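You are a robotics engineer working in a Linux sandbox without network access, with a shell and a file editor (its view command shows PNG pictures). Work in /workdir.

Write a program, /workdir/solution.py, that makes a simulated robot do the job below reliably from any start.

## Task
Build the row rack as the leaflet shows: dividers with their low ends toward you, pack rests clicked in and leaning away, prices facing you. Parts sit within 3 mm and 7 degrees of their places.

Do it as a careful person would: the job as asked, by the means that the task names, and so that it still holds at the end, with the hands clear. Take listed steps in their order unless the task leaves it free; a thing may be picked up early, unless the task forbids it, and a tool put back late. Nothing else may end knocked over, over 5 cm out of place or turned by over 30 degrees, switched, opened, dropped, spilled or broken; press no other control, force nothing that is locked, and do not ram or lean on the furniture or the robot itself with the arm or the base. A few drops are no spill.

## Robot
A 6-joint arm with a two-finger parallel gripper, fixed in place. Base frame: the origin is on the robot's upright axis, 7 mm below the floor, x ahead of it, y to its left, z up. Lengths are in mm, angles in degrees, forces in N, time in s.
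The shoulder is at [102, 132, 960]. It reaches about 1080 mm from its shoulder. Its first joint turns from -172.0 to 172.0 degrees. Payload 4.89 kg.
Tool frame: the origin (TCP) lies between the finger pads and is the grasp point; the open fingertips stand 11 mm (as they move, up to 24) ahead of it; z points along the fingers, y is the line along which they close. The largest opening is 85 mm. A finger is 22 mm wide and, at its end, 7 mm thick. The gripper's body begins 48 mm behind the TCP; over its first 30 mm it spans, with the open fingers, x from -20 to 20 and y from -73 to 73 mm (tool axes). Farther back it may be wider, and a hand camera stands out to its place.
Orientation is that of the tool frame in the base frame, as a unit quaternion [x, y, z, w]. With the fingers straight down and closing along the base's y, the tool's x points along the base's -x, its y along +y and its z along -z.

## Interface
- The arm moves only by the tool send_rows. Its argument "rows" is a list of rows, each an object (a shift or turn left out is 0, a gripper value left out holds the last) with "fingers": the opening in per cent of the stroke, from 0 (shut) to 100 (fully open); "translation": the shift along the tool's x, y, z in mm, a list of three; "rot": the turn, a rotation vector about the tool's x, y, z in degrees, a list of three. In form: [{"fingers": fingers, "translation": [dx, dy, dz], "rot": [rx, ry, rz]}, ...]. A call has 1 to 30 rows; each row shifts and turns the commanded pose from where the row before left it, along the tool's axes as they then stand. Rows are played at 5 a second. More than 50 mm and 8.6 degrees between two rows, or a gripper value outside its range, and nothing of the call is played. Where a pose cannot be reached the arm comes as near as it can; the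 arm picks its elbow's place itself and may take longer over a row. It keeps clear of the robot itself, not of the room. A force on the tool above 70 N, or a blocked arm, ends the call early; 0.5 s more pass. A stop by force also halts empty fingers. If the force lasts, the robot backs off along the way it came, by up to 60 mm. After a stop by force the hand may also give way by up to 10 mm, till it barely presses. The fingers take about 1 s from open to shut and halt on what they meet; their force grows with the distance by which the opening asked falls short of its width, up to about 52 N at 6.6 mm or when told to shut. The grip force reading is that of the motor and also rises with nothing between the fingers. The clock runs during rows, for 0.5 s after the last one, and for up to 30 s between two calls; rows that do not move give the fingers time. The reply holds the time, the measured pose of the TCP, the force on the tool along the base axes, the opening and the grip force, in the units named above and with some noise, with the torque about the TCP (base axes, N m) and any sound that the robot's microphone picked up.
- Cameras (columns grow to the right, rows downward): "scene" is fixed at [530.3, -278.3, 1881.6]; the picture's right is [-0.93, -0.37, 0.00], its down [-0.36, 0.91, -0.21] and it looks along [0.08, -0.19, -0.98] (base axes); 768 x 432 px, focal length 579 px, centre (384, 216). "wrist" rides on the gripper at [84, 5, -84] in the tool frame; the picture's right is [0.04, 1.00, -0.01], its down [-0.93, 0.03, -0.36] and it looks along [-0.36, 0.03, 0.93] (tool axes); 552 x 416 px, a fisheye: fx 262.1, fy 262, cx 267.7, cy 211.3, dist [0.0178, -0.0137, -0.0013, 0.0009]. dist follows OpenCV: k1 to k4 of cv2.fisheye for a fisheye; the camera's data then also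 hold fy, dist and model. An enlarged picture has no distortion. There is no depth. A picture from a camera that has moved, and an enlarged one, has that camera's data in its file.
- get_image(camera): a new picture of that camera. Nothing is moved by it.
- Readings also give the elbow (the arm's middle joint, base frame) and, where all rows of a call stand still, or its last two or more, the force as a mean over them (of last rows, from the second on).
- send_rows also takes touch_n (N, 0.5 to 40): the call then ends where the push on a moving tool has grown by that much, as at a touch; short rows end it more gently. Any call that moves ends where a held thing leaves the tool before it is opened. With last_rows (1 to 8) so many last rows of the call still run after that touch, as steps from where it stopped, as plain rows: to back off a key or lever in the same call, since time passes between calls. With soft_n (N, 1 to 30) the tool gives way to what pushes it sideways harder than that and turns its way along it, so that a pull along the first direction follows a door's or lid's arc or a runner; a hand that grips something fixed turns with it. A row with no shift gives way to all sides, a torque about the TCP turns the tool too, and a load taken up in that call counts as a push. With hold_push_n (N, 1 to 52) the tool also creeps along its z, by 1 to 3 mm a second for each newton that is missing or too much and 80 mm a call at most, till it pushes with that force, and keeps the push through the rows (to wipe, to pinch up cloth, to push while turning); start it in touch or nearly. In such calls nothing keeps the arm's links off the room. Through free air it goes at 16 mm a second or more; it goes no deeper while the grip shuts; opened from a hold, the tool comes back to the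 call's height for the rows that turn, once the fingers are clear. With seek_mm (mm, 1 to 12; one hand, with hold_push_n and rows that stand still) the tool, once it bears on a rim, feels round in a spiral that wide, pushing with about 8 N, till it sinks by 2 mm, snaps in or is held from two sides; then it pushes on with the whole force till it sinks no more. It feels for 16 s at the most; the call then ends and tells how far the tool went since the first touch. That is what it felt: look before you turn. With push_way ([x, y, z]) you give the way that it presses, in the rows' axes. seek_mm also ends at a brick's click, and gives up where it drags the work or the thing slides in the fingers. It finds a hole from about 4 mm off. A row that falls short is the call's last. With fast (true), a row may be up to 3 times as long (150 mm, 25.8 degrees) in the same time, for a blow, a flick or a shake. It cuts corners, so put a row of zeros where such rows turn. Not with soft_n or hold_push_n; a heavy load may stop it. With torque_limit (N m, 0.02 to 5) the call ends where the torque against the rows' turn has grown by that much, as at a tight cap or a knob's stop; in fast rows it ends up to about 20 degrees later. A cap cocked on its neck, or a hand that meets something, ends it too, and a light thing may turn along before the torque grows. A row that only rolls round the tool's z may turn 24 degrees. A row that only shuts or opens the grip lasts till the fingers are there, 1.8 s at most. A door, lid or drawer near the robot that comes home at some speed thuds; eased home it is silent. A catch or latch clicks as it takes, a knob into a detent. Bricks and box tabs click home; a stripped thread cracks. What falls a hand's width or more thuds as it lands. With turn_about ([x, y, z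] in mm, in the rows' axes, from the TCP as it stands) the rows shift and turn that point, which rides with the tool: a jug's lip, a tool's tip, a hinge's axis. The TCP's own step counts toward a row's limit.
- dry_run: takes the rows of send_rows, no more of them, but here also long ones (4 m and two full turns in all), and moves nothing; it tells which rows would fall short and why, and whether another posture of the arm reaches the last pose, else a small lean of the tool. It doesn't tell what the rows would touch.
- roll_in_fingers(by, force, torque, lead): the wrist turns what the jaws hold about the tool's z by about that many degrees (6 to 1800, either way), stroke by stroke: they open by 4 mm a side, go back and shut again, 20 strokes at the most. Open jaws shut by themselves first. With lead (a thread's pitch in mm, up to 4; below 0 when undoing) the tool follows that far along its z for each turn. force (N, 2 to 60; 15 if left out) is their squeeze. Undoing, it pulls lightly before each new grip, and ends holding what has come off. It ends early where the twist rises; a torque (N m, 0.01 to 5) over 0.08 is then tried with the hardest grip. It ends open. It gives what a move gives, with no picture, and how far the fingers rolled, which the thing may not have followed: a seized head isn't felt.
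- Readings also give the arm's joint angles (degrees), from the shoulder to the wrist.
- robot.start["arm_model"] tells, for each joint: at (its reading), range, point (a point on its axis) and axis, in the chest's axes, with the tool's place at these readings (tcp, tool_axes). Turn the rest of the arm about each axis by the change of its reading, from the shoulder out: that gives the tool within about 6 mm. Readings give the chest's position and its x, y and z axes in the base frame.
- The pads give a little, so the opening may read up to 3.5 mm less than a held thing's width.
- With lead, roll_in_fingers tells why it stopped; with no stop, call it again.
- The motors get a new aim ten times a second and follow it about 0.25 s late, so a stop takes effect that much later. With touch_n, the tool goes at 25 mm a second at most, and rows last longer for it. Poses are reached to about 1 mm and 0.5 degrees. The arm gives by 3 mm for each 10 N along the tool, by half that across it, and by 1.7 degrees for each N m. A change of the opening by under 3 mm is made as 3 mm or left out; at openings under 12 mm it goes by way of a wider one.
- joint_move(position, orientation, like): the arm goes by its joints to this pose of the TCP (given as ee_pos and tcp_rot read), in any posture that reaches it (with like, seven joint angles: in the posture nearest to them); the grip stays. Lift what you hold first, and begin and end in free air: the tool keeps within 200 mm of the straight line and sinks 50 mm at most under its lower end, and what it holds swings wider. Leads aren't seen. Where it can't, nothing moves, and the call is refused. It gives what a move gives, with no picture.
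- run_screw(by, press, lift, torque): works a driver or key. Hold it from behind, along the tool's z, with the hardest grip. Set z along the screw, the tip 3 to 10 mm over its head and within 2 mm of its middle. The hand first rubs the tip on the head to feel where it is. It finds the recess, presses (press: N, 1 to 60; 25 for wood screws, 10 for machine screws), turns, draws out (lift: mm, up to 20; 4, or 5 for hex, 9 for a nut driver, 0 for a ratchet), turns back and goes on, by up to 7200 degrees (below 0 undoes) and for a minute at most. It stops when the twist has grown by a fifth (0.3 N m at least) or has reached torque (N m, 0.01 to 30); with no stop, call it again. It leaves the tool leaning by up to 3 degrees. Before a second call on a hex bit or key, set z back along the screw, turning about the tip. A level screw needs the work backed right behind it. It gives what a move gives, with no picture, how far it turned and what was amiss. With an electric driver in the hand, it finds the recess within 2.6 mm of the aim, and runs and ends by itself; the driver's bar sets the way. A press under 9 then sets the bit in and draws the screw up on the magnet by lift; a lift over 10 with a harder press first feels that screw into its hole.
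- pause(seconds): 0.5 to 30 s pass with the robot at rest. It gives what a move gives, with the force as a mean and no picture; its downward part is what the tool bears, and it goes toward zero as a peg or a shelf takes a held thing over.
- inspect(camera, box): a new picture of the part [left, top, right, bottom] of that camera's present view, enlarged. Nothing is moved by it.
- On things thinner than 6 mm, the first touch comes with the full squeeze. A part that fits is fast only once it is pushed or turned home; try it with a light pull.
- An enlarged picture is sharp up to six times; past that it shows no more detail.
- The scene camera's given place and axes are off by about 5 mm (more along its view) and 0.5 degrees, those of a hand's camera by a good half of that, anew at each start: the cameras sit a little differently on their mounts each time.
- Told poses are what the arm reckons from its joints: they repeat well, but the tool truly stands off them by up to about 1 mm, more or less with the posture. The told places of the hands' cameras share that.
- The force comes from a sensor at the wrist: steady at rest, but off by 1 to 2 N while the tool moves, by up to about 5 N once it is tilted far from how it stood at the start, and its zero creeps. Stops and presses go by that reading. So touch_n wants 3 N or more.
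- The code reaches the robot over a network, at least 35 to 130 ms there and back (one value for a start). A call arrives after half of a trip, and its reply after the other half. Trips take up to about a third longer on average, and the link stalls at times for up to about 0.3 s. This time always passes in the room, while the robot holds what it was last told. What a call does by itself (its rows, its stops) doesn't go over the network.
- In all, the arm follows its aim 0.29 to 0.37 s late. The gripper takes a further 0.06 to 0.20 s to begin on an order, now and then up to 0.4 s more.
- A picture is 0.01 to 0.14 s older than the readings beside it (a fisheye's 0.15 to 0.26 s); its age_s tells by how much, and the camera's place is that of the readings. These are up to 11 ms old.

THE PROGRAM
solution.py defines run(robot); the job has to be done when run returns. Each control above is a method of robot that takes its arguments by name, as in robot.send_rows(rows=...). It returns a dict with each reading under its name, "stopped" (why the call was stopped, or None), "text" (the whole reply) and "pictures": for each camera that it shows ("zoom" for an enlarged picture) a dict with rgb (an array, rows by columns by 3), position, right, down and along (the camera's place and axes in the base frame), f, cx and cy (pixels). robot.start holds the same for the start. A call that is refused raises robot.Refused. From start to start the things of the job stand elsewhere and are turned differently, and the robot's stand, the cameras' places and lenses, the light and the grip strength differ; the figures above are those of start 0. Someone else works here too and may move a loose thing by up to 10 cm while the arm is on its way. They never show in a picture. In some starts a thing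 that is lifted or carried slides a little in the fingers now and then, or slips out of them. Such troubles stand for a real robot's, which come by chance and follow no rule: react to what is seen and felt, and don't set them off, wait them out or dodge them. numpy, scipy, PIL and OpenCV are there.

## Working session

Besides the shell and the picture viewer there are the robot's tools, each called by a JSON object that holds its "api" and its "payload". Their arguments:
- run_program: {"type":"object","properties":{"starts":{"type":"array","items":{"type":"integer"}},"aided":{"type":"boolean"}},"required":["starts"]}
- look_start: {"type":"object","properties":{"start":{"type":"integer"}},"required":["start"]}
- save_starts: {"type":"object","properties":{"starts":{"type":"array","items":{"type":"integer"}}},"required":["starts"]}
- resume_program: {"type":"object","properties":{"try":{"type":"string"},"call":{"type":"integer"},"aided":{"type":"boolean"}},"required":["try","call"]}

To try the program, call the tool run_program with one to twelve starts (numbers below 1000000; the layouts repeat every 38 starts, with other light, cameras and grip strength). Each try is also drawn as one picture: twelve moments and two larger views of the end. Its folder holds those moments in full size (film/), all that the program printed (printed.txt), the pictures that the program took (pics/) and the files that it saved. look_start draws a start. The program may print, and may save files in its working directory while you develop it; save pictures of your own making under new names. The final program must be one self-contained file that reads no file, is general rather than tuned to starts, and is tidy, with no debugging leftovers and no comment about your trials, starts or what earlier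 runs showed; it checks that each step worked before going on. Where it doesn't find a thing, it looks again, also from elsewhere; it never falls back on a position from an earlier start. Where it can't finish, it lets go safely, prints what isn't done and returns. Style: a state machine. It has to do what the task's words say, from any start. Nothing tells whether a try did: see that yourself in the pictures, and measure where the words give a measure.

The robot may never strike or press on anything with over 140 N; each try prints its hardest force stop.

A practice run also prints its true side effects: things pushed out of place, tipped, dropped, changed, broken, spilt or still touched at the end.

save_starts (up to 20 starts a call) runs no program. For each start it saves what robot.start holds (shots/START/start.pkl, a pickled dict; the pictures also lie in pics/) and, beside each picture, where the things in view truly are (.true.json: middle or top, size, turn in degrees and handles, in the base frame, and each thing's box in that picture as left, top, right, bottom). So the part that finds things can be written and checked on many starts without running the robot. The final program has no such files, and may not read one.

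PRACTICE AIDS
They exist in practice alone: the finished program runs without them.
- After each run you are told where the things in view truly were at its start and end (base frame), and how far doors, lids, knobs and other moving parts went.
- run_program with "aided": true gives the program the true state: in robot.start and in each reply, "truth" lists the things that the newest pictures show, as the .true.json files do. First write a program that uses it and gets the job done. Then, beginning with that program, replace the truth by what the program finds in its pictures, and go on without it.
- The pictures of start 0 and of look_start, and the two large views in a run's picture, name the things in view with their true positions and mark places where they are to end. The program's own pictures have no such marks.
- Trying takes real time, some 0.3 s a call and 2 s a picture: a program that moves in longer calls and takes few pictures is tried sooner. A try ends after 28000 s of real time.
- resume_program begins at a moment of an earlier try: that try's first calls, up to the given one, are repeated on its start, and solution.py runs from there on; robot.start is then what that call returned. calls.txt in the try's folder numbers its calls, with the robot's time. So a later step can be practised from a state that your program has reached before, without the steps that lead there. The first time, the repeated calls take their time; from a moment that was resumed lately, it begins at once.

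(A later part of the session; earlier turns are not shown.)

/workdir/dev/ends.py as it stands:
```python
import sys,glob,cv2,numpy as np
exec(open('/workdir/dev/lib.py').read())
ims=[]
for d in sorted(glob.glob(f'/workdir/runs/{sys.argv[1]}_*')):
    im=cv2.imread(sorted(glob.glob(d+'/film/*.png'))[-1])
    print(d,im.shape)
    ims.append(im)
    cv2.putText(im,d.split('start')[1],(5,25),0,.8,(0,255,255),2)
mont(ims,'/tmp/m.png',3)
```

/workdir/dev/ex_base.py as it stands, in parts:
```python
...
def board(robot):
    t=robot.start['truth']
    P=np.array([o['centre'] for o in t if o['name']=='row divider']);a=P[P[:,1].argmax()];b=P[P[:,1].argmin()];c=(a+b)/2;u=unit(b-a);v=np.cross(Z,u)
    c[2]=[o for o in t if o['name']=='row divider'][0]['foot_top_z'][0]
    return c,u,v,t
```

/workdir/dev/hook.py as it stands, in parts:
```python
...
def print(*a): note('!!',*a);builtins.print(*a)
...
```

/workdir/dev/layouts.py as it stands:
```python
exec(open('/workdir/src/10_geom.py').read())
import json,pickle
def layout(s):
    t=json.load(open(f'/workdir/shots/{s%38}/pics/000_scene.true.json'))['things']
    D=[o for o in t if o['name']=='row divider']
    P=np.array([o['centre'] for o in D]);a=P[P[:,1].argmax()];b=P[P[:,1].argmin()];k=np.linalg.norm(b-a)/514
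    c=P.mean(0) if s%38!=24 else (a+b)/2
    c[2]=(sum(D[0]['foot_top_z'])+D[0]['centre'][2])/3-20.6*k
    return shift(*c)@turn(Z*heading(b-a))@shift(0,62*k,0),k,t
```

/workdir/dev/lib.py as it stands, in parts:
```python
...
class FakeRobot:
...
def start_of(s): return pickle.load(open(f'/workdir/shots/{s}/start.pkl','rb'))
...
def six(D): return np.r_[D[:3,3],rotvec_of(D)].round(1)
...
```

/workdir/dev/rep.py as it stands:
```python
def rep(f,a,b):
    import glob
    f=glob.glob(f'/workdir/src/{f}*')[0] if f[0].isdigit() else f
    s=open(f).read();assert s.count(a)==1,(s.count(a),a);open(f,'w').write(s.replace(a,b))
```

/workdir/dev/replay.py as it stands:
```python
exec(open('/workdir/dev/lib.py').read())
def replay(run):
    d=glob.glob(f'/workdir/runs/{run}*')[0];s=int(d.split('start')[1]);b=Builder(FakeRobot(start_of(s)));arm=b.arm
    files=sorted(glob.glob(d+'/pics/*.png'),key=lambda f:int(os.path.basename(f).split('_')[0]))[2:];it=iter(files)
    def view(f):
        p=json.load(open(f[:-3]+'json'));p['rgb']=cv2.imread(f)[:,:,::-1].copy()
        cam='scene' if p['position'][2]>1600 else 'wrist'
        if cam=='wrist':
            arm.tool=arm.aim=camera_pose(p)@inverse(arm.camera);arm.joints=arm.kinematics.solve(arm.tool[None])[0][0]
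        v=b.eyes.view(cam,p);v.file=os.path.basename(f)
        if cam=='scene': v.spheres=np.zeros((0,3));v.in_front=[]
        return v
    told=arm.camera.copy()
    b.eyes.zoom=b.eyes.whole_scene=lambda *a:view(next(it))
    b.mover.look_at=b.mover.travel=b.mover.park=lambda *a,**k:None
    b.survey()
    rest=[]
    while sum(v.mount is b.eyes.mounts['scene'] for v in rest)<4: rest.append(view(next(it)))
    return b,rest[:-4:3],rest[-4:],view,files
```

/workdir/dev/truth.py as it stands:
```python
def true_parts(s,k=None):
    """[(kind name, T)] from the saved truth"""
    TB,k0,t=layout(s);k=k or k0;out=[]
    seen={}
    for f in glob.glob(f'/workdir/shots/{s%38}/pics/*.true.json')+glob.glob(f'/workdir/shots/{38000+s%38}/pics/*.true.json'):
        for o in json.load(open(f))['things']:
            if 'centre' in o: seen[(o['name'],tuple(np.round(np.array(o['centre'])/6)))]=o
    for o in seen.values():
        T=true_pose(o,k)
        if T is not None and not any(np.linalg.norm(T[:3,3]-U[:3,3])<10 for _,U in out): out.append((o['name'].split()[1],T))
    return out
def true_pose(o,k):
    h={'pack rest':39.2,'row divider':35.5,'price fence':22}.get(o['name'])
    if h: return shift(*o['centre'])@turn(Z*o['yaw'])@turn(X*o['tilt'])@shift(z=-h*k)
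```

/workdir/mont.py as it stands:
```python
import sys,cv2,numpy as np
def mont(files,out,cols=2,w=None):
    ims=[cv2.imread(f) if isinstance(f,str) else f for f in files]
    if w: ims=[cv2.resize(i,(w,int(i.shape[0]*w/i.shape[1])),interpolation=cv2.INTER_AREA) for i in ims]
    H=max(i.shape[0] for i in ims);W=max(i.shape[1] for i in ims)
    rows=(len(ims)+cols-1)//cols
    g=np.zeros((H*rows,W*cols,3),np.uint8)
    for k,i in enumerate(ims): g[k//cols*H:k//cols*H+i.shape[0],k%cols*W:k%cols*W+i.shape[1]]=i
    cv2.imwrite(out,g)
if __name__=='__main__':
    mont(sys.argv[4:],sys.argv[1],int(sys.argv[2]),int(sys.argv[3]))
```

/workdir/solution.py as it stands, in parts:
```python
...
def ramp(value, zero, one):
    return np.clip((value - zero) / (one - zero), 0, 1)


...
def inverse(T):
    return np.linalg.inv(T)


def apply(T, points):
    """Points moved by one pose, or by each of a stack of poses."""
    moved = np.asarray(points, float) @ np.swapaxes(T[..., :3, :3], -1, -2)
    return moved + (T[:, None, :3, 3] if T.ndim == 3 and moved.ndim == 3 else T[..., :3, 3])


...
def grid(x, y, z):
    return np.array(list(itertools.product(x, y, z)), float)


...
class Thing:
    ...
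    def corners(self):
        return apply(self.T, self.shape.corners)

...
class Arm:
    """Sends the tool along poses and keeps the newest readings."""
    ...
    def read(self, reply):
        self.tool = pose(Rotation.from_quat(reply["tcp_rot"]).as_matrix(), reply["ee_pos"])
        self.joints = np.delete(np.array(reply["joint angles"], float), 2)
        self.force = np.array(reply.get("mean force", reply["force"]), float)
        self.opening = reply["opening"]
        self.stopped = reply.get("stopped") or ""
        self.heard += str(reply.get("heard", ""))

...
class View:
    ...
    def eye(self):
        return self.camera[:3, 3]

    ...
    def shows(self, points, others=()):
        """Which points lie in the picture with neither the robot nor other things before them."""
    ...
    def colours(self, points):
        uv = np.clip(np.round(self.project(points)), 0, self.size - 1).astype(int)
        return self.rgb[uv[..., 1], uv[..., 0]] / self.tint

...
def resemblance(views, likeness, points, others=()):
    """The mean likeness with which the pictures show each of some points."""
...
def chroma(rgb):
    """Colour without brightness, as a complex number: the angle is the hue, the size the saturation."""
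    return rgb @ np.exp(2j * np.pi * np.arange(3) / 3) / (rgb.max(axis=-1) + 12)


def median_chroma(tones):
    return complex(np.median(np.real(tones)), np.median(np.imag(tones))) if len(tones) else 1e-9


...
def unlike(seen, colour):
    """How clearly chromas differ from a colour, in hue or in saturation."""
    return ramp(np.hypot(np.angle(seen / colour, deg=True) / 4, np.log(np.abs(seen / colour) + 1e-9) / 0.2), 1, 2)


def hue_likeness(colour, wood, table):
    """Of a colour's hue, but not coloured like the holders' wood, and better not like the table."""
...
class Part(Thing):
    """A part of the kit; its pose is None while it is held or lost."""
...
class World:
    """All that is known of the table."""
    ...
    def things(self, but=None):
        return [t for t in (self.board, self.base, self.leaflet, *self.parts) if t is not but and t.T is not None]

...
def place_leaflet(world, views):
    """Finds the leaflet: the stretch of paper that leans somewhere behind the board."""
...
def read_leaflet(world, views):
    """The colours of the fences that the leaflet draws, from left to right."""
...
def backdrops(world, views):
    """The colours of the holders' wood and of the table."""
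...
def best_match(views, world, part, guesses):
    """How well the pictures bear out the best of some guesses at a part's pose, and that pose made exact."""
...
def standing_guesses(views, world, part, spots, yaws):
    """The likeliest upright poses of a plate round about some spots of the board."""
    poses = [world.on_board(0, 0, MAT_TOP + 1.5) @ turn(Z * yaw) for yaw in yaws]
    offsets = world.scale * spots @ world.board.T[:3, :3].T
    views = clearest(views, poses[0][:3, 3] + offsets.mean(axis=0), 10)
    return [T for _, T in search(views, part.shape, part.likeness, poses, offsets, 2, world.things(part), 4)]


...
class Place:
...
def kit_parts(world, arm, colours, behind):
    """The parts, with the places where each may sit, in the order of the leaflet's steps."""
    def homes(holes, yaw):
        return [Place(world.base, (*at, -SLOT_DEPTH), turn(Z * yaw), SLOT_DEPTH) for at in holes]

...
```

View /tmp/m.png

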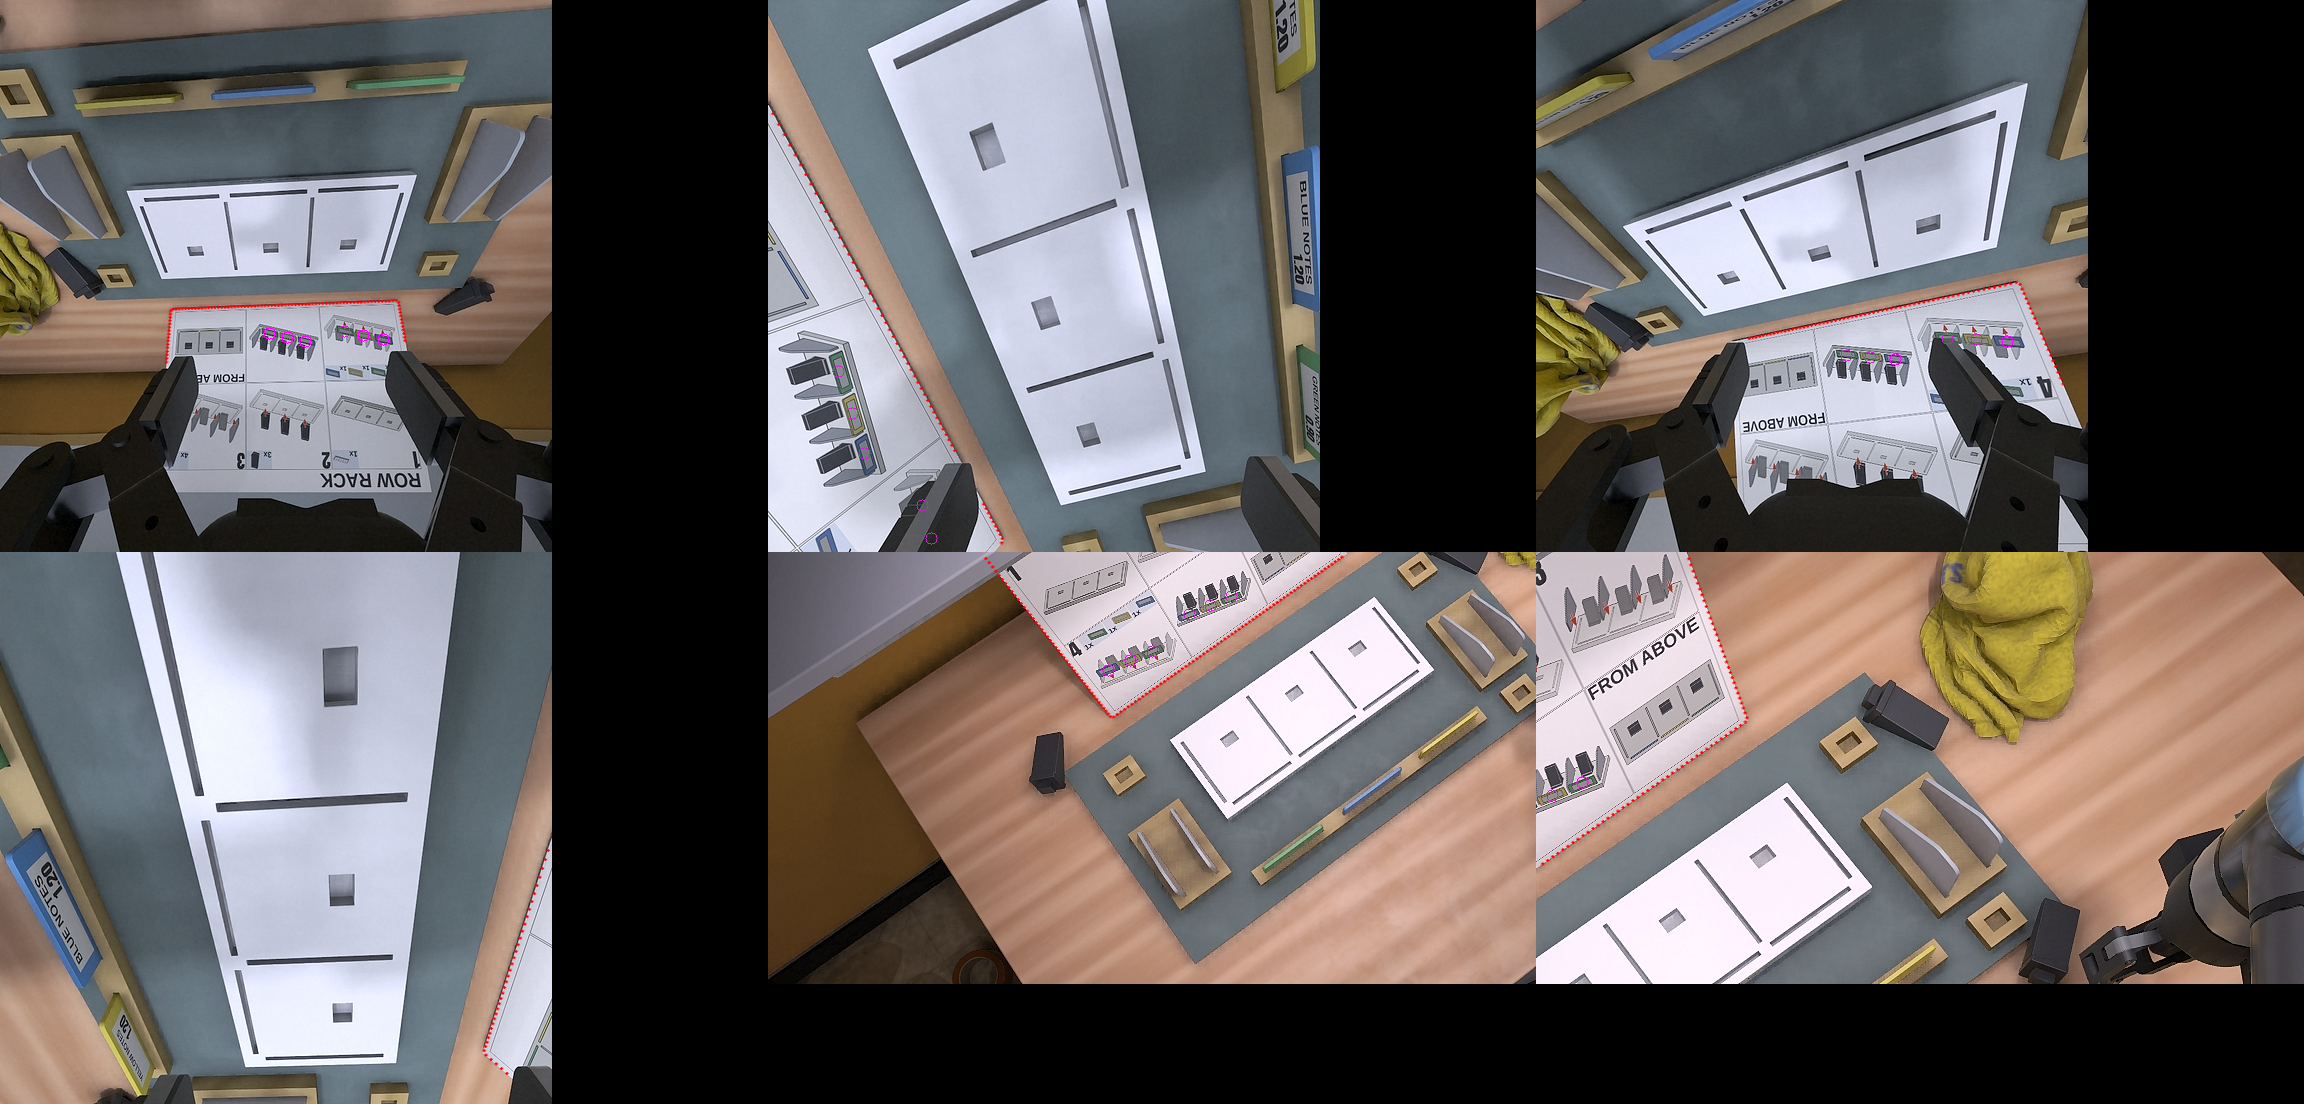

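```bash
cd /workdir && grep -n "def hue_likeness" -B32 -A32 src/*.py | cut -d- -f3- | cut -c1-130; grep -h "hues" runs/*/trace.txt | sed 's/.*\[//;s/\]//' | python -c "
import sys,numpy as np
a=np.array([[float(x) for x in l.split()] for l in sys.stdin if len(l.split())==3]);print(len(a));print(np.percentile(a,[0,2,10,50,90,98,100],axis=0).round())"; grep -n "likeness" src/8*.py src/9*.py src/7*.py
```

```text
    return np.full(rgb.shape[:-1], UNSEEN)


def chroma(rgb):
    """Colour without brightness, as a complex number: the angle is the hue, the size the saturation."""
    return rgb @ np.exp(2j * np.pi * np.arange(3) / 3) / (rgb.max(axis=-1) + 12)


def median_chroma(tones):
    return complex(np.median(np.real(tones)), np.median(np.imag(tones))) if len(tones) else 1e-9


def paperiness(rgb):
    return ramp(rgb.min(axis=-1), 40, 80) * ramp(np.abs(chroma(rgb)), 0.16, 0.08)


def greyness(rgb):
    """Grey, but neither glaring white like the base nor greenish like the board."""
    colour = chroma(rgb)
    green = np.real(colour / np.exp(2.4j))
    return ramp(rgb.min(axis=-1), 240, 200) * ramp(np.abs(colour), 0.3, 0.15) * ramp(green, 0.09, 0.045)


def blackness(rgb):
    return ramp(rgb.max(axis=-1), 150, 50) * greyness(rgb)


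def unlike(seen, colour):
    """How clearly chromas differ from a colour, in hue or in saturation."""
    return ramp(np.hypot(np.angle(seen / colour, deg=True) / 4, np.log(np.abs(seen / colour) + 1e-9) / 0.2), 1, 2)


src/40_kit.py:80:def hue_likeness(colour, wood, table):
    """Of a colour's hue, but not coloured like the holders' wood, and better not like the table."""
    def likeness(rgb):
        seen = chroma(rgb)
        apart = unlike(seen, wood) * (0.6 + 0.4 * unlike(seen, table))
        return apart * ramp(np.abs(np.angle(seen / colour, deg=True)), 48, 18) * ramp(np.abs(seen), 0.15, 0.35)

    return likeness


class Kind:
    """A kind of part: its shape, the ways it lies on a flat top, and the ways to grip it."""

    def __init__(self, name, shape, arm):
        self.name, self.shape, self.arm = name, shape, arm
        self.probes = np.vstack([shape.corners, shape.points[::6]])
        box = zip(shape.corners.min(axis=0), shape.corners.max(axis=0))
        lattice = grid(*(np.linspace(low, high, int((high - low) / 4.5) + 2) for low, high in box))
        self.bulk = np.vstack([shape.corners, lattice[shape.distance(lattice) < 0.1]])
        self.centre = self.bulk.mean(axis=0)
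        self.grips = np.zeros((0, 4, 4))   # tool poses in the part's frame
        self.widths, self.costs, self.by_edges = np.zeros(0), np.zeros(0), np.zeros(0, bool)
        self.lying = []
        self.look_alikes = [np.eye(4)]   # turned like this, the part looks much the same

    def lies_on(self, *sides):
        """Notes the poses in which the part lies on those faces of its hull that look most nearly to the sides."""
        faces = ConvexHull(self.shape.corners).equations
        for side in sides:
            down = faces[np.argmax(faces[:, :3] @ side), :3]
            T = inverse(frame(unit(np.cross(down, Z if abs(down[2]) < 0.9 else Y)), -down, self.shape.middle))
            self.lying.append(shift(z=-apply(T, self.shape.corners)[:, 2].min()) @ T)

187
[[-174.   34.   96.]
 [-167.   41.  102.]
 [-161.   44.  109.]
 [-152.   50.  119.]
 [-144.   55.  132.]
 [-139.   60.  142.]
 [-136.   66.  148.]]
src/80_handle.py:70:    hits = search([view], part.shape, part.likeness, poses, disc(24, 1.5) @ tool[:3, [0, 2, 1]].T, 1.5, keep=4)
src/70_plan.py:37:            *(Part(fence, hue_likeness(colour, *behind), [home]) for colour, home in zip(colours, fronts))]
```

{"api": "save_starts", "payload": {"starts": [266012,266014,266015,266016,266017,266018,266019,266020,266021,266022,266023]}}

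```text
shots/266012: start.pkl, pics/000_scene.true.json, pics/000_wrist.true.json
shots/266014: start.pkl, pics/000_scene.true.json, pics/000_wrist.true.json
shots/266015: start.pkl, pics/000_scene.true.json, pics/000_wrist.true.json
shots/266016: start.pkl, pics/000_scene.true.json, pics/000_wrist.true.json
shots/266017: start.pkl, pics/000_scene.true.json, pics/000_wrist.true.json
shots/266018: start.pkl, pics/000_scene.true.json, pics/000_wrist.true.json
shots/266019: start.pkl, pics/000_scene.true.json, pics/000_wrist.true.json
shots/266020: start.pkl, pics/000_scene.true.json, pics/000_wrist.true.json
shots/266021: start.pkl, pics/000_scene.true.json, pics/000_wrist.true.json
shots/266022: start.pkl, pics/000_scene.true.json, pics/000_wrist.true.json
shots/266023: start.pkl, pics/000_scene.true.json, pics/000_wrist.true.json
```

```bash
cd /workdir && cat > /tmp/e.py <<'EOF'
exec(open('dev/rep.py').read())
rep('40','''def hue_likeness(colour, wood, table):
    """Of a colour's hue, but not coloured like the holders' wood, and better not like the table."""
    def likeness(rgb):
        seen = chroma(rgb)
        apart = unlike(seen, wood) * (0.6 + 0.4 * unlike(seen, table))
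        return apart * ramp(np.abs(np.angle(seen / colour, deg=True)), 48, 18) * ramp(np.abs(seen), 0.15, 0.35)
''','''def hue_likeness(colour, drawn, wood, table):
    """Of the hue of one of the drawn colours, but not coloured like the holders' wood, and better not like the table.

    Print and plastic differ, so the hue may stray farther to a side where no other colour is near.
    """
    gaps = np.angle([other / colour for other in (*drawn, wood, table) if other != colour], deg=True) % 360
    below, above = np.clip(0.3 * np.array([360 - gaps.max(), gaps.min()]), 18, 33)

    def likeness(rgb):
        seen = chroma(rgb)
        off, apart = np.angle(seen / colour, deg=True), unlike(seen, wood) * (0.6 + 0.4 * unlike(seen, table))
        return apart * ramp(np.maximum(off - above, -off - below), 30, 0) * ramp(np.abs(seen), 0.15, 0.35)
''')
rep('70','''            *(Part(fence, hue_likeness(colour, *behind), [home]) for colour, home in zip(colours, fronts))]''',
'''            *(Part(fence, hue_likeness(own, colours, *behind), [home]) for own, home in zip(colours, fronts))]''')
EOF
python /tmp/e.py; cat > /tmp/t.py <<'EOF'
exec(open('/workdir/dev/replay.py').read())
def old(colour, wood, table):
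    def likeness(rgb):
        seen = chroma(rgb)
        apart = unlike(seen, wood) * (0.6 + 0.4 * unlike(seen, table))
        return apart * ramp(np.abs(np.angle(seen / colour, deg=True)), 48, 18) * ramp(np.abs(seen), 0.15, 0.35)
    return likeness
for s in sys.argv[1:]:
  try:
    b,wr,sc,view,files=replay('060_start'+s);w=b.world;views=[*b.views[1:],*wr,*sc]
    place_leaflet(w,views);cols=read_leaflet(w,views);bd=backdrops(w,wr)
    w.parts=kit_parts(w,b.arm,cols,bd);out=[]
    for part in w.parts[7:]:
        g=standing_guesses(views, w, part, grid(range(-170, 171, 2), range(-190, -100, 2), [0]),range(-24, 25, 3))
        m=best_match(views,w,part,g);part.T=m.T
        inner=apply(m.T,0.8 * part.shape.points[::4] + 0.2 * part.shape.points.mean(axis=0))
        c=np.concatenate([chroma(v.colours(inner[v.shows(inner,w.things(part))])) for v in m.views])
        r=lambda ls:np.array([resemblance(m.views,l,inner,w.things(part)).mean() for l in ls])
        out.append('   %.2f x%4.0f hue %4.0f new %s old %s'%(m.score,six(inverse(w.board.T)@m.T)[0],np.angle(median_chroma(c[abs(c)>.2]),deg=True),r([p.likeness for p in w.parts[7:]]),r([old(k,*bd) for k in cols])))
    print(s,np.angle(cols,deg=True).round(),*out,sep='\n',flush=True)
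  except Exception as e: print(s,repr(e))
EOF
export OMP_NUM_THREADS=1; timeout 170 python /tmp/t.py 266013 266012 266014 266015 266016 266017 > /tmp/a.txt 2>&1 & timeout 170 python /tmp/t.py 266018 266019 266020 266021 266022 266023 > /tmp/b.txt 2>&1; wait; cat /tmp/a.txt /tmp/b.txt; cat src/*.py > solution.py; awk 'length>120{print FILENAME": "FNR}' src/*.py; python -c "import solution"; grep -n -i "open(\|pickle\|trial\|truth\|debug\|start [0-9]\|layout" solution.py
```

```text
266013
[-142.   53.  152.]
   0.88 x   0 hue -146 new [0.48 0.   0.  ] old [0.48 0.   0.  ]
   0.77 x 125 hue   50 new [0.   0.58 0.  ] old [0.   0.58 0.  ]
   0.76 x-124 hue  118 new [0.   0.08 0.31] old [0.   0.04 0.2 ]
266012
[-152.   46.  111.]
   0.91 x   0 hue -148 new [0.48 0.   0.  ] old [0.48 0.   0.  ]
   0.89 x 123 hue   48 new [0.   0.57 0.  ] old [0.   0.57 0.  ]
   0.91 x-124 hue  114 new [0.   0.02 0.46] old [0.   0.02 0.46]
266014
[-148.   47.  119.]
   0.93 x -11 hue -152 new [0.76 0.   0.  ] old [0.76 0.   0.  ]
   0.95 x 121 hue   50 new [0.   0.55 0.  ] old [0.   0.55 0.  ]
   0.93 x-121 hue  118 new [0.   0.01 0.43] old [0.   0.01 0.42]
266015
[-143.   53.  134.]
   0.86 x-121 hue -143 new [0.44 0.   0.  ] old [0.44 0.   0.  ]
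   0.84 x 122 hue   55 new [0.   0.58 0.  ] old [0.   0.58 0.  ]
   0.88 x  -0 hue  129 new [0.   0.02 0.43] old [0.   0.01 0.42]
266016
[-144.   51.  132.]
   0.90 x-116 hue -146 new [0.72 0.   0.  ] old [0.72 0.   0.  ]
   0.95 x -14 hue   52 new [0.   0.94 0.  ] old [0.   0.94 0.  ]
   0.93 x 118 hue  124 new [0.   0.02 0.48] old [0.   0.01 0.46]
266017
[-151.   40.  111.]
   0.92 x-122 hue -147 new [0.41 0.   0.  ] old [0.41 0.   0.  ]
   0.91 x 124 hue   50 new [0.   0.58 0.  ] old [0.   0.58 0.  ]
   0.93 x   0 hue  119 new [0.   0.01 0.37] old [0.   0.   0.37]
266018
[-145.   50.  118.]
   0.91 x   0 hue -146 new [0.55 0.   0.  ] old [0.55 0.   0.  ]
   0.91 x 118 hue   53 new [0.   0.59 0.  ] old [0.   0.59 0.  ]
   0.94 x-118 hue  123 new [0.   0.   0.56] old [0.   0.   0.56]
266019
[-159.   44.  105.]
   0.93 x  -0 hue -151 new [0.5 0.  0. ] old [0.5 0.  0. ]
   0.90 x 116 hue   45 new [0.   0.85 0.  ] old [0.   0.85 0.  ]
   0.93 x-119 hue  109 new [0.   0.01 0.76] old [0.   0.01 0.76]
266020
[-154.   45.  112.]
   0.96 x   0 hue -150 new [0.53 0.   0.  ] old [0.53 0.   0.  ]
   0.92 x-123 hue   50 new [0.   0.58 0.  ] old [0.   0.58 0.  ]
   0.82 x 122 hue  119 new [0.   0.01 0.51] old [0.   0.01 0.51]
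266021
[-155.   43.  106.]
   0.85 x  -0 hue -150 new [0.46 0.   0.  ] old [0.46 0.   0.  ]
   0.93 x 117 hue   50 new [0.   0.56 0.  ] old [0.   0.56 0.  ]
   0.74 x-122 hue  120 new [0.   0.   0.68] old [0.   0.   0.66]
266022
[-151.   45.  116.]
   0.96 x   0 hue -153 new [0.48 0.   0.  ] old [0.48 0.   0.  ]
   0.92 x 118 hue   45 new [0.   0.58 0.  ] old [0.   0.58 0.  ]
   0.91 x-117 hue  112 new [0.   0.03 0.46] old [0.   0.02 0.46]
266023
[-146.   52.  127.]
   0.86 x 112 hue -160 new [0.89 0.   0.  ] old [0.89 0.   0.  ]
   0.93 x  16 hue   43 new [0.   0.93 0.  ] old [0.   0.93 0.  ]
   0.71 x-108 hue  105 new [0.   0.09 0.42] old [0.   0.07 0.39]
```

{"api": "run_program", "payload": {"starts": [266013,266025,266026,266027,266028,266029,266030,266031,266032,266033,266034]}}

```text
start 266013: the program ran to its end; ended at 993 s after 666 calls; force stops 0; side effects: none; picture: runs/063_start266013/film.png
truly, at the start (base frame, mm): row divider middle [722.0, 211.0, 793.0], turned 166.0 degrees; row divider middle [710.0, 162.0, 793.0], turned 166.0 degrees; row divider middle [603.0, -262.0, 793.0], turned 166.0 degrees; row divider middle [590.0, -310.0, 793.0], turned 166.0 degrees; price fence middle [574.0, -29.0, 779.0], turned 76.0 degrees; price fence middle [544.0, -150.0, 779.0], turned 76.0 degrees; price fence middle [605.0, 91.0, 779.0], turned 76.0 degrees; pack rest middle [930.0, 207.0, 755.0], turned 46.0 degrees; pack rest middle [700.0, -374.0, 760.0], turned -77.0 degrees; pack rest middle [452.0, -275.0, 756.0], turned 20.0 degrees; row rack parts board middle [685.0, -57.0, 757.0], turned -104.0 degrees; yellow t-shirt middle [685.0, -523.0, 781.0], its own corners (two of the hem, then the upper outer ends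) [[607.0, -493.0, 746.0], [699.0, -498.0, 746.0], [677.0, -626.0, 745.0], [647.0, -437.0, 745.0]], the middle of its top edge [754.0, -612.0, 751.0], 17% lying open; row rack base middle [719.0, -66.0, 762.0], turned -104.0 degrees
truly, at the end (base frame, mm): row divider middle [762.0, 89.0, 797.0], turned -14.0 degrees; row divider middle [736.0, -16.0, 797.0], turned -14.0 degrees; row divider middle [684.0, -220.0, 797.0], turned -14.0 degrees; row divider middle [710.0, -116.0, 797.0], turned -14.0 degrees; price fence middle [693.0, 50.0, 783.0], turned -104.0 degrees; price fence middle [667.0, -52.0, 783.0], turned -104.0 degrees; price fence middle [641.0, -154.0, 783.0], turned -105.0 degrees; pack rest middle [764.0, 32.0, 802.0], turned -105.0 degrees; pack rest middle [738.0, -71.0, 802.0], turned -104.0 degrees; pack rest middle [712.0, -173.0, 802.0], turned -104.0 degrees
PUT: the part slipped out of the fingers
The rack is built.

start 266025: the program ran to its end; ended at 1700 s after 1026 calls; force stops 0; side effects: none; picture: runs/063_start266025/film.png
truly, at the start (base frame, mm): row divider middle [841.0, -46.0, 786.0], turned 142.0 degrees; row divider middle [811.0, -83.0, 786.0], turned -38.0 degrees; row divider middle [551.0, -410.0, 786.0], turned -38.0 degrees; row divider middle [522.0, -448.0, 786.0], turned 142.0 degrees; price fence middle [704.0, -114.0, 769.0], turned 54.0 degrees; price fence middle [544.0, -290.0, 772.0], turned 52.0 degrees; price fence middle [618.0, -197.0, 772.0], turned 52.0 degrees; pack rest middle [1027.0, -140.0, 745.0], turned 143.0 degrees; pack rest middle [597.0, -493.0, 761.0], turned 115.0 degrees; pack rest middle [371.0, -365.0, 745.0], turned -98.0 degrees
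truly, at the end (base frame, mm): row divider middle [826.0, -170.0, 789.0], turned -38.0 degrees; row divider middle [763.0, -248.0, 789.0], turned -38.0 degrees; row divider middle [699.0, -329.0, 789.0], turned -38.0 degrees; row divider middle [638.0, -408.0, 789.0], turned -38.0 degrees; price fence middle [750.0, -174.0, 776.0], turned -128.0 degrees; price fence middle [690.0, -254.0, 776.0], turned -128.0 degrees; price fence middle [626.0, -333.0, 776.0], turned -128.0 degrees; pack rest middle [806.0, -218.0, 794.0], turned -128.0 degrees; pack rest middle [681.0, -377.0, 794.0], turned -128.0 degrees; pack rest middle [744.0, -297.0, 794.0], turned -128.0 degrees
PUT: the part slipped out of the fingers
TAKE: the part slipped out of the fingers
PLAN: there is no way to take the pack rest home
PLAN: there is no way to take the pack rest home
PUT: the part slipped out of the fingers
PUT: the part slipped out of the fingers
The rack is built.

start 266026: the program ran to its end; ended at 1164 s after 726 calls; force stops 0; side effects: none; picture: runs/063_start266026/film.png
truly, at the start (base frame, mm): row divider middle [838.0, -198.0, 793.0], turned 143.0 degrees; row divider middle [810.0, -236.0, 793.0], turned 143.0 degrees; row divider middle [560.0, -572.0, 793.0], turned 143.0 degrees; row divider middle [531.0, -610.0, 793.0], turned 143.0 degrees; price fence middle [620.0, -356.0, 779.0], turned 53.0 degrees; price fence middle [534.0, -448.0, 776.0], turned 52.0 degrees; price fence middle [704.0, -267.0, 776.0], turned 51.0 degrees; pack rest middle [1016.0, -266.0, 758.0], turned 85.0 degrees; pack rest middle [639.0, -712.0, 761.0], turned 65.0 degrees; pack rest middle [384.0, -568.0, 753.0], turned 43.0 degrees
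truly, at the end (base frame, mm): row divider middle [828.0, -320.0, 796.0], turned -37.0 degrees; row divider middle [766.0, -404.0, 796.0], turned -37.0 degrees; row divider middle [646.0, -562.0, 796.0], turned -37.0 degrees; row divider middle [705.0, -484.0, 796.0], turned -37.0 degrees; price fence middle [752.0, -329.0, 783.0], turned -127.0 degrees; price fence middle [693.0, -410.0, 783.0], turned -127.0 degrees; price fence middle [632.0, -490.0, 783.0], turned -127.0 degrees; pack rest middle [749.0, -451.0, 801.0], turned -127.0 degrees; pack rest middle [688.0, -532.0, 801.0], turned -127.0 degrees; pack rest middle [809.0, -371.0, 801.0], turned -127.0 degrees
The rack is built.

start 266027: the program ran to its end; ended at 1073 s after 689 calls; force stops 0; side effects: none; picture: runs/063_start266027/film.png
truly, at the start (base frame, mm): row divider middle [685.0, 391.0, 779.0], turned 172.0 degrees; row divider middle [679.0, 344.0, 779.0], turned 172.0 degrees; row divider middle [624.0, -71.0, 779.0], turned 172.0 degrees; row divider middle [617.0, -118.0, 779.0], turned 172.0 degrees; price fence middle [571.0, 147.0, 765.0], turned 82.0 degrees; price fence middle [587.0, 265.0, 765.0], turned 82.0 degrees; price fence middle [555.0, 30.0, 765.0], turned 82.0 degrees; pack rest middle [774.0, 319.0, 753.0], turned -145.0 degrees; pack rest middle [684.0, -187.0, 739.0], turned 85.0 degrees; pack rest middle [493.0, -163.0, 739.0], turned 45.0 degrees; yellow t-shirt middle [734.0, -330.0, 769.0], its own corners (two of the hem, then the upper outer ends) [[652.0, -309.0, 733.0], [744.0, -303.0, 733.0], [737.0, -432.0, 733.0], [686.0, -248.0, 733.0]], the middle of its top edge [812.0, -410.0, 739.0], 17% lying open
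truly, at the end (base frame, mm): row divider middle [735.0, 277.0, 782.0], turned -8.0 degrees; row divider middle [721.0, 177.0, 782.0], turned -8.0 degrees; row divider middle [694.0, -21.0, 782.0], turned -8.0 degrees; row divider middle [708.0, 78.0, 782.0], turned -8.0 degrees; price fence middle [673.0, 236.0, 769.0], turned -98.0 degrees; price fence middle [660.0, 136.0, 769.0], turned -98.0 degrees; price fence middle [646.0, 36.0, 769.0], turned -98.0 degrees; pack rest middle [730.0, 126.0, 787.0], turned -98.0 degrees; pack rest middle [744.0, 226.0, 787.0], turned -98.0 degrees; pack rest middle [716.0, 27.0, 787.0], turned -98.0 degrees; row rack parts board middle [680.0, 133.0, 744.0], turned -98.0 degrees
The rack is built.

start 266028: the program ran to its end; ended at 1740 s after 1158 calls; force stops 0; side effects: none; picture: runs/063_start266028/film.png
truly, at the start (base frame, mm): row divider middle [516.0, 570.0, 777.0], turned -168.0 degrees; row divider middle [535.0, 509.0, 774.0], turned -167.0 degrees; row divider middle [608.0, 116.0, 777.0], turned -168.0 degrees; row divider middle [618.0, 70.0, 777.0], turned -168.0 degrees; price fence middle [488.0, 304.0, 763.0], turned 102.0 degrees; price fence middle [464.0, 420.0, 763.0], turned -78.0 degrees; price fence middle [528.0, 174.0, 760.0], turned -80.0 degrees; pack rest middle [607.0, 666.0, 737.0], turned -95.0 degrees; pack rest middle [693.0, 84.0, 745.0], turned -179.0 degrees; pack rest middle [479.0, 78.0, 741.0], turned 11.0 degrees; yellow t-shirt middle [797.0, -94.0, 767.0], its own corners (two of the hem, then the upper outer ends) [[713.0, -101.0, 732.0], [798.0, -66.0, 732.0], [833.0, -190.0, 731.0], [725.0, -33.0, 731.0]], the middle of its top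 edge [897.0, -144.0, 737.0], 17% lying open
truly, at the end (base frame, mm): row divider middle [600.0, 480.0, 781.0], turned 12.0 degrees; row divider middle [620.0, 380.0, 781.0], turned 12.0 degrees; row divider middle [661.0, 186.0, 781.0], turned 12.0 degrees; row divider middle [641.0, 282.0, 781.0], turned 12.0 degrees; price fence middle [557.0, 419.0, 767.0], turned -78.0 degrees; price fence middle [577.0, 321.0, 767.0], turned -78.0 degrees; price fence middle [597.0, 223.0, 767.0], turned -78.0 degrees; pack rest middle [665.0, 237.0, 785.0], turned -78.0 degrees; pack rest middle [625.0, 434.0, 785.0], turned -78.0 degrees; pack rest middle [645.0, 335.0, 785.0], turned -78.0 degrees
The rack is built.

start 266029: the program ran to its end; ended at 937 s after 624 calls; force stops 0; side effects: none; picture: runs/063_start266029/film.png
truly, at the start (base frame, mm): row divider middle [712.0, -122.0, 781.0], turned -34.0 degrees; row divider middle [686.0, -162.0, 781.0], turned 146.0 degrees; row divider middle [453.0, -507.0, 781.0], turned 146.0 degrees; row divider middle [426.0, -546.0, 781.0], turned 146.0 degrees; price fence middle [479.0, -288.0, 765.0], turned 46.0 degrees; price fence middle [436.0, -387.0, 767.0], turned 56.0 degrees; price fence middle [569.0, -191.0, 767.0], turned 56.0 degrees; pack rest middle [851.0, -168.0, 748.0], turned -32.0 degrees; pack rest middle [699.0, -415.0, 750.0], turned 147.0 degrees; pack rest middle [308.0, -497.0, 746.0], turned 153.0 degrees; row rack parts board middle [593.0, -350.0, 747.0], turned -124.0 degrees; row rack base middle [620.0, -369.0, 751.0], turned -124.0 degrees
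truly, at the end (base frame, mm): row divider middle [708.0, -246.0, 785.0], turned -34.0 degrees; row divider middle [595.0, -413.0, 785.0], turned -34.0 degrees; row divider middle [539.0, -495.0, 785.0], turned -34.0 degrees; row divider middle [651.0, -329.0, 785.0], turned -34.0 degrees; price fence middle [634.0, -257.0, 771.0], turned -124.0 degrees; price fence middle [577.0, -340.0, 771.0], turned -124.0 degrees; price fence middle [521.0, -423.0, 771.0], turned -124.0 degrees; pack rest middle [636.0, -379.0, 789.0], turned -124.0 degrees; pack rest middle [692.0, -296.0, 789.0], turned -124.0 degrees; pack rest middle [580.0, -462.0, 789.0], turned -124.0 degrees
The rack is built.

start 266030: the program ran to its end; ended at 1113 s after 684 calls; force stops 0; side effects: none; picture: runs/063_start266030/film.png
truly, at the start (base frame, mm): row divider middle [659.0, 468.0, 785.0], turned -2.0 degrees; row divider middle [657.0, 419.0, 785.0], turned -2.0 degrees; row divider middle [639.0, -15.0, 785.0], turned -2.0 degrees; row divider middle [637.0, -64.0, 785.0], turned -2.0 degrees; price fence middle [565.0, 206.0, 771.0], turned -92.0 degrees; price fence middle [560.0, 83.0, 771.0], turned -92.0 degrees; price fence middle [569.0, 329.0, 771.0], turned -92.0 degrees; pack rest middle [791.0, 381.0, 752.0], turned -122.0 degrees; pack rest middle [731.0, -16.0, 752.0], turned 171.0 degrees; pack rest middle [533.0, -107.0, 749.0], turned 77.0 degrees; stand pillar middle [581.0, 36.0, 754.0], turned -176.0 degrees; thumb nut middle [603.0, -137.0, 744.0], turned -49.0 degrees; row rack parts board middle [678.0, 201.0, 749.0], turned -92.0 degrees; row rack base middle [712.0, 200.0, 754.0], turned -92.0 degrees
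truly, at the end (base frame, mm): row divider middle [721.0, 356.0, 789.0], turned -2.0 degrees; row divider middle [718.0, 252.0, 789.0], turned -2.0 degrees; row divider middle [710.0, 42.0, 789.0], turned -2.0 degrees; row divider middle [715.0, 148.0, 789.0], turned -2.0 degrees; price fence middle [663.0, 307.0, 775.0], turned -92.0 degrees; price fence middle [659.0, 202.0, 775.0], turned -92.0 degrees; price fence middle [655.0, 97.0, 775.0], turned -92.0 degrees; pack rest middle [728.0, 95.0, 794.0], turned -92.0 degrees; pack rest middle [736.0, 304.0, 794.0], turned -92.0 degrees; pack rest middle [732.0, 199.0, 794.0], turned -92.0 degrees; stand pillar middle [581.0, 36.0, 754.0], turned -176.0 degrees; thumb nut middle [603.0, -137.0, 744.0], turned -49.0 degrees; stand plinth middle [483.0, -373.0, 797.0], turned 39.0 degrees; row rack parts board middle [678.0, 201.0, 749.0], turned -92.0 degrees
The rack is built.

start 266031: the program ran to its end; ended at 1393 s after 803 calls; force stops 0; side effects: none; picture: runs/063_start266031/film.png
truly, at the start (base frame, mm): row divider middle [581.0, 489.0, 780.0], turned -176.0 degrees; row divider middle [584.0, 442.0, 780.0], turned -176.0 degrees; row divider middle [613.0, 24.0, 780.0], turned -176.0 degrees; row divider middle [617.0, -23.0, 780.0], turned -176.0 degrees; price fence middle [498.0, 228.0, 764.0], turned 97.0 degrees; price fence middle [526.0, 109.0, 766.0], turned 94.0 degrees; price fence middle [510.0, 346.0, 766.0], turned 94.0 degrees; pack rest middle [684.0, 434.0, 755.0], turned -120.0 degrees; pack rest middle [754.0, -37.0, 749.0], turned 98.0 degrees; pack rest middle [471.0, -42.0, 740.0], turned -169.0 degrees
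truly, at the end (base frame, mm): row divider middle [654.0, 389.0, 784.0], turned 4.0 degrees; row divider middle [660.0, 288.0, 784.0], turned 4.0 degrees; row divider middle [673.0, 86.0, 784.0], turned 4.0 degrees; row divider middle [666.0, 187.0, 784.0], turned 4.0 degrees; price fence middle [602.0, 334.0, 770.0], turned -86.0 degrees; price fence middle [608.0, 234.0, 770.0], turned -86.0 degrees; price fence middle [614.0, 134.0, 770.0], turned -86.0 degrees; pack rest middle [672.0, 339.0, 788.0], turned -86.0 degrees; pack rest middle [678.0, 238.0, 788.0], turned -86.0 degrees; pack rest middle [685.0, 138.0, 788.0], turned -86.0 degrees; row rack parts board middle [627.0, 235.0, 746.0], turned -86.0 degrees; row rack base middle [659.0, 237.0, 750.0], turned -86.0 degrees; yellow t-shirt middle [773.0, -208.0, 770.0], its own corners (two of the hem, then the upper outer ends) [[688.0, -204.0, 735.0], [778.0, -180.0, 735.0], [796.0, -308.0, 734.0], [710.0, -137.0, 735.0]], the middle of its top edge [865.0, -270.0, 740.0], 17% lying open
PUT: the part slipped out of the fingers
PUT: the fence did not go in
The rack is built.

start 266032: the program ran to its end; ended at 1097 s after 688 calls; force stops 0; side effects: none; picture: runs/063_start266032/film.png
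truly, at the start (base frame, mm): row divider middle [797.0, -60.0, 779.0], turned 141.0 degrees; row divider middle [768.0, -96.0, 779.0], turned 141.0 degrees; row divider middle [512.0, -414.0, 779.0], turned 141.0 degrees; row divider middle [483.0, -450.0, 779.0], turned 141.0 degrees; price fence middle [579.0, -205.0, 766.0], turned 51.0 degrees; price fence middle [506.0, -296.0, 766.0], turned 51.0 degrees; price fence middle [652.0, -115.0, 766.0], turned 51.0 degrees; pack rest middle [931.0, -78.0, 740.0], turned -115.0 degrees; pack rest middle [536.0, -510.0, 748.0], turned -36.0 degrees; pack rest middle [339.0, -326.0, 740.0], turned -96.0 degrees
truly, at the end (base frame, mm): row divider middle [783.0, -179.0, 783.0], turned -39.0 degrees; row divider middle [721.0, -257.0, 783.0], turned -39.0 degrees; row divider middle [598.0, -410.0, 783.0], turned -39.0 degrees; row divider middle [659.0, -333.0, 783.0], turned -39.0 degrees; price fence middle [710.0, -185.0, 769.0], turned -129.0 degrees; price fence middle [648.0, -261.0, 769.0], turned -129.0 degrees; price fence middle [587.0, -338.0, 769.0], turned -129.0 degrees; pack rest middle [702.0, -304.0, 787.0], turned -129.0 degrees; pack rest middle [640.0, -381.0, 787.0], turned -129.0 degrees; pack rest middle [763.0, -228.0, 787.0], turned -129.0 degrees; row rack parts board middle [662.0, -272.0, 745.0], turned -129.0 degrees; row rack base middle [687.0, -293.0, 750.0], turned -129.0 degrees
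The rack is built.

start 266033: the program ran to its end; ended at 1048 s after 671 calls; force stops 0; side effects: none; picture: runs/063_start266033/film.png
truly, at the start (base frame, mm): row divider middle [862.0, -137.0, 776.0], turned 141.0 degrees; row divider middle [832.0, -174.0, 776.0], turned 141.0 degrees; row divider middle [574.0, -492.0, 776.0], turned 141.0 degrees; row divider middle [545.0, -528.0, 776.0], turned -39.0 degrees; price fence middle [707.0, -182.0, 760.0], turned 51.0 degrees; price fence middle [559.0, -363.0, 760.0], turned 52.0 degrees; price fence middle [642.0, -283.0, 763.0], turned 51.0 degrees; pack rest middle [1039.0, -177.0, 737.0], turned 58.0 degrees; pack rest middle [568.0, -626.0, 737.0], turned -130.0 degrees; pack rest middle [414.0, -510.0, 737.0], turned 18.0 degrees
truly, at the end (base frame, mm): row divider middle [842.0, -255.0, 780.0], turned -38.0 degrees; row divider middle [781.0, -332.0, 780.0], turned -38.0 degrees; row divider middle [658.0, -487.0, 780.0], turned -38.0 degrees; row divider middle [720.0, -410.0, 780.0], turned -38.0 degrees; price fence middle [769.0, -261.0, 766.0], turned -128.0 degrees; price fence middle [707.0, -338.0, 766.0], turned -128.0 degrees; price fence middle [646.0, -415.0, 766.0], turned -128.0 degrees; pack rest middle [701.0, -458.0, 784.0], turned -128.0 degrees; pack rest middle [762.0, -380.0, 784.0], turned -128.0 degrees; pack rest middle [823.0, -303.0, 784.0], turned -129.0 degrees
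The rack is built.

start 266034: the program ran to its end; ended at 1645 s after 926 calls; force stops 0; side effects: none; picture: runs/063_start266034/film.png
truly, at the start (base frame, mm): row divider middle [713.0, -128.0, 793.0], turned 144.0 degrees; row divider middle [685.0, -167.0, 793.0], turned -36.0 degrees; row divider middle [436.0, -514.0, 793.0], turned -35.0 degrees; row divider middle [407.0, -554.0, 793.0], turned 144.0 degrees; price fence middle [493.0, -293.0, 779.0], turned 54.0 degrees; price fence middle [564.0, -194.0, 779.0], turned -126.0 degrees; price fence middle [422.0, -391.0, 779.0], turned -126.0 degrees; pack rest middle [813.0, -278.0, 759.0], turned -120.0 degrees; pack rest middle [476.0, -637.0, 761.0], turned 45.0 degrees; pack rest middle [273.0, -421.0, 752.0], turned -65.0 degrees; row rack parts board middle [584.0, -358.0, 757.0], turned -126.0 degrees; row rack base middle [611.0, -378.0, 762.0], turned -126.0 degrees
truly, at the end (base frame, mm): row divider middle [733.0, -275.0, 797.0], turned -36.0 degrees; row divider middle [675.0, -357.0, 797.0], turned -36.0 degrees; row divider middle [553.0, -526.0, 797.0], turned -35.0 degrees; row divider middle [612.0, -444.0, 797.0], turned -36.0 degrees; price fence middle [658.0, -284.0, 783.0], turned -126.0 degrees; price fence middle [597.0, -368.0, 783.0], turned -126.0 degrees; price fence middle [537.0, -452.0, 783.0], turned -125.0 degrees; pack rest middle [814.0, -278.0, 759.0], turned -120.0 degrees; pack rest middle [656.0, -410.0, 801.0], turned -125.0 degrees; pack rest middle [716.0, -326.0, 801.0], turned -125.0 degrees; row rack parts board middle [584.0, -358.0, 757.0], turned -126.0 degrees
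PUT: the part slipped out of the fingers
PLAN: there is no way to take the pack rest home
PLAN: there is no way to take the pack rest home
PLAN: there is no way to take the pack rest home
PUT: the fence did not go in
RETHINK: the part slipped out of the fingers
PUT: the part slipped out of the fingers
PLAN: there is no way to take the pack rest home
PLAN: there is no way to take the pack rest home
Not fitted: pack rest
```

```bash
cd /workdir && cmp solution.py runs/063_start266034/solution.py && cat src/*.py | cmp - solution.py && echo same && python dev/ends.py 063 >/dev/null; cat > /tmp/c.py <<'EOF'
exec(open('/workdir/dev/lib.py').read())
E={13:([762,89,736,-16,684,-220,710,-116],[693,50,667,-52,641,-154],[764,32,738,-71,712,-173],-104),
25:([826,-170,763,-248,699,-329,638,-408],[750,-174,690,-254,626,-333],[806,-218,681,-377,744,-297],-128),
26:([828,-320,766,-404,646,-562,705,-484],[752,-329,693,-410,632,-490],[749,-451,688,-532,809,-371],-127),
27:([735,277,721,177,694,-21,708,78],[673,236,660,136,646,36],[730,126,744,226,716,27],-98),
28:([600,480,620,380,661,186,641,282],[557,419,577,321,597,223],[665,237,625,434,645,335],-78),
29:([708,-246,595,-413,539,-495,651,-329],[634,-257,577,-340,521,-423],[636,-379,692,-296,580,-462],-124),
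30:([721,356,718,252,710,42,715,148],[663,307,659,202,655,97],[728,95,736,304,732,199],-92),
31:([654,389,660,288,673,86,666,187],[602,334,608,234,614,134],[672,339,678,238,685,138],-86),
32:([783,-179,721,-257,598,-410,659,-333],[710,-185,648,-261,587,-338],[702,-304,640,-381,763,-228],-129),
33:([842,-255,781,-332,658,-487,720,-410],[769,-261,707,-338,646,-415],[701,-458,762,-380,823,-303],-128)}
arm=Arm(FakeRobot(start_of(266013)));w=World(np.eye(4),1.0);P=kit_parts(w,arm,[1+0j,1j,-1+0j],[1+.1j,1+.2j])
mid=lambda p,h:apply(h.T,(p.shape.corners.min(0)+p.shape.corners.max(0))/2)[:2]
M=[[mid(P[3],h) for h in P[3].homes],[mid(p,p.homes[0]) for p in P[7:]],[mid(P[0],h) for h in P[0].homes]]
m=np.concatenate([np.sort_complex(np.array(g)@[1,1j]) for g in M])
for s,(*G,yaw) in E.items():
    z=np.concatenate([np.sort_complex(np.reshape(g,(-1,2))@[1,1j]/np.exp(1j*np.radians(yaw))) for g in G])
    A=np.c_[m,np.ones(10)];k=np.linalg.lstsq(A,z,rcond=None)[0];print(s,'max off %.1f mm'%abs(A@k-z).max(),'yaw %.1f'%np.angle(k[0],deg=True))
EOF
python /tmp/c.py
```

```text
same
13 max off 1.4 mm yaw -0.3
25 max off 1.7 mm yaw -0.2
26 max off 1.9 mm yaw 0.1
27 max off 1.2 mm yaw 0.2
28 max off 1.2 mm yaw -0.3
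29 max off 0.9 mm yaw -0.1
30 max off 1.1 mm yaw -0.1
31 max off 0.9 mm yaw -0.4
32 max off 0.9 mm yaw 0.2
33 max off 0.9 mm yaw -0.3
```

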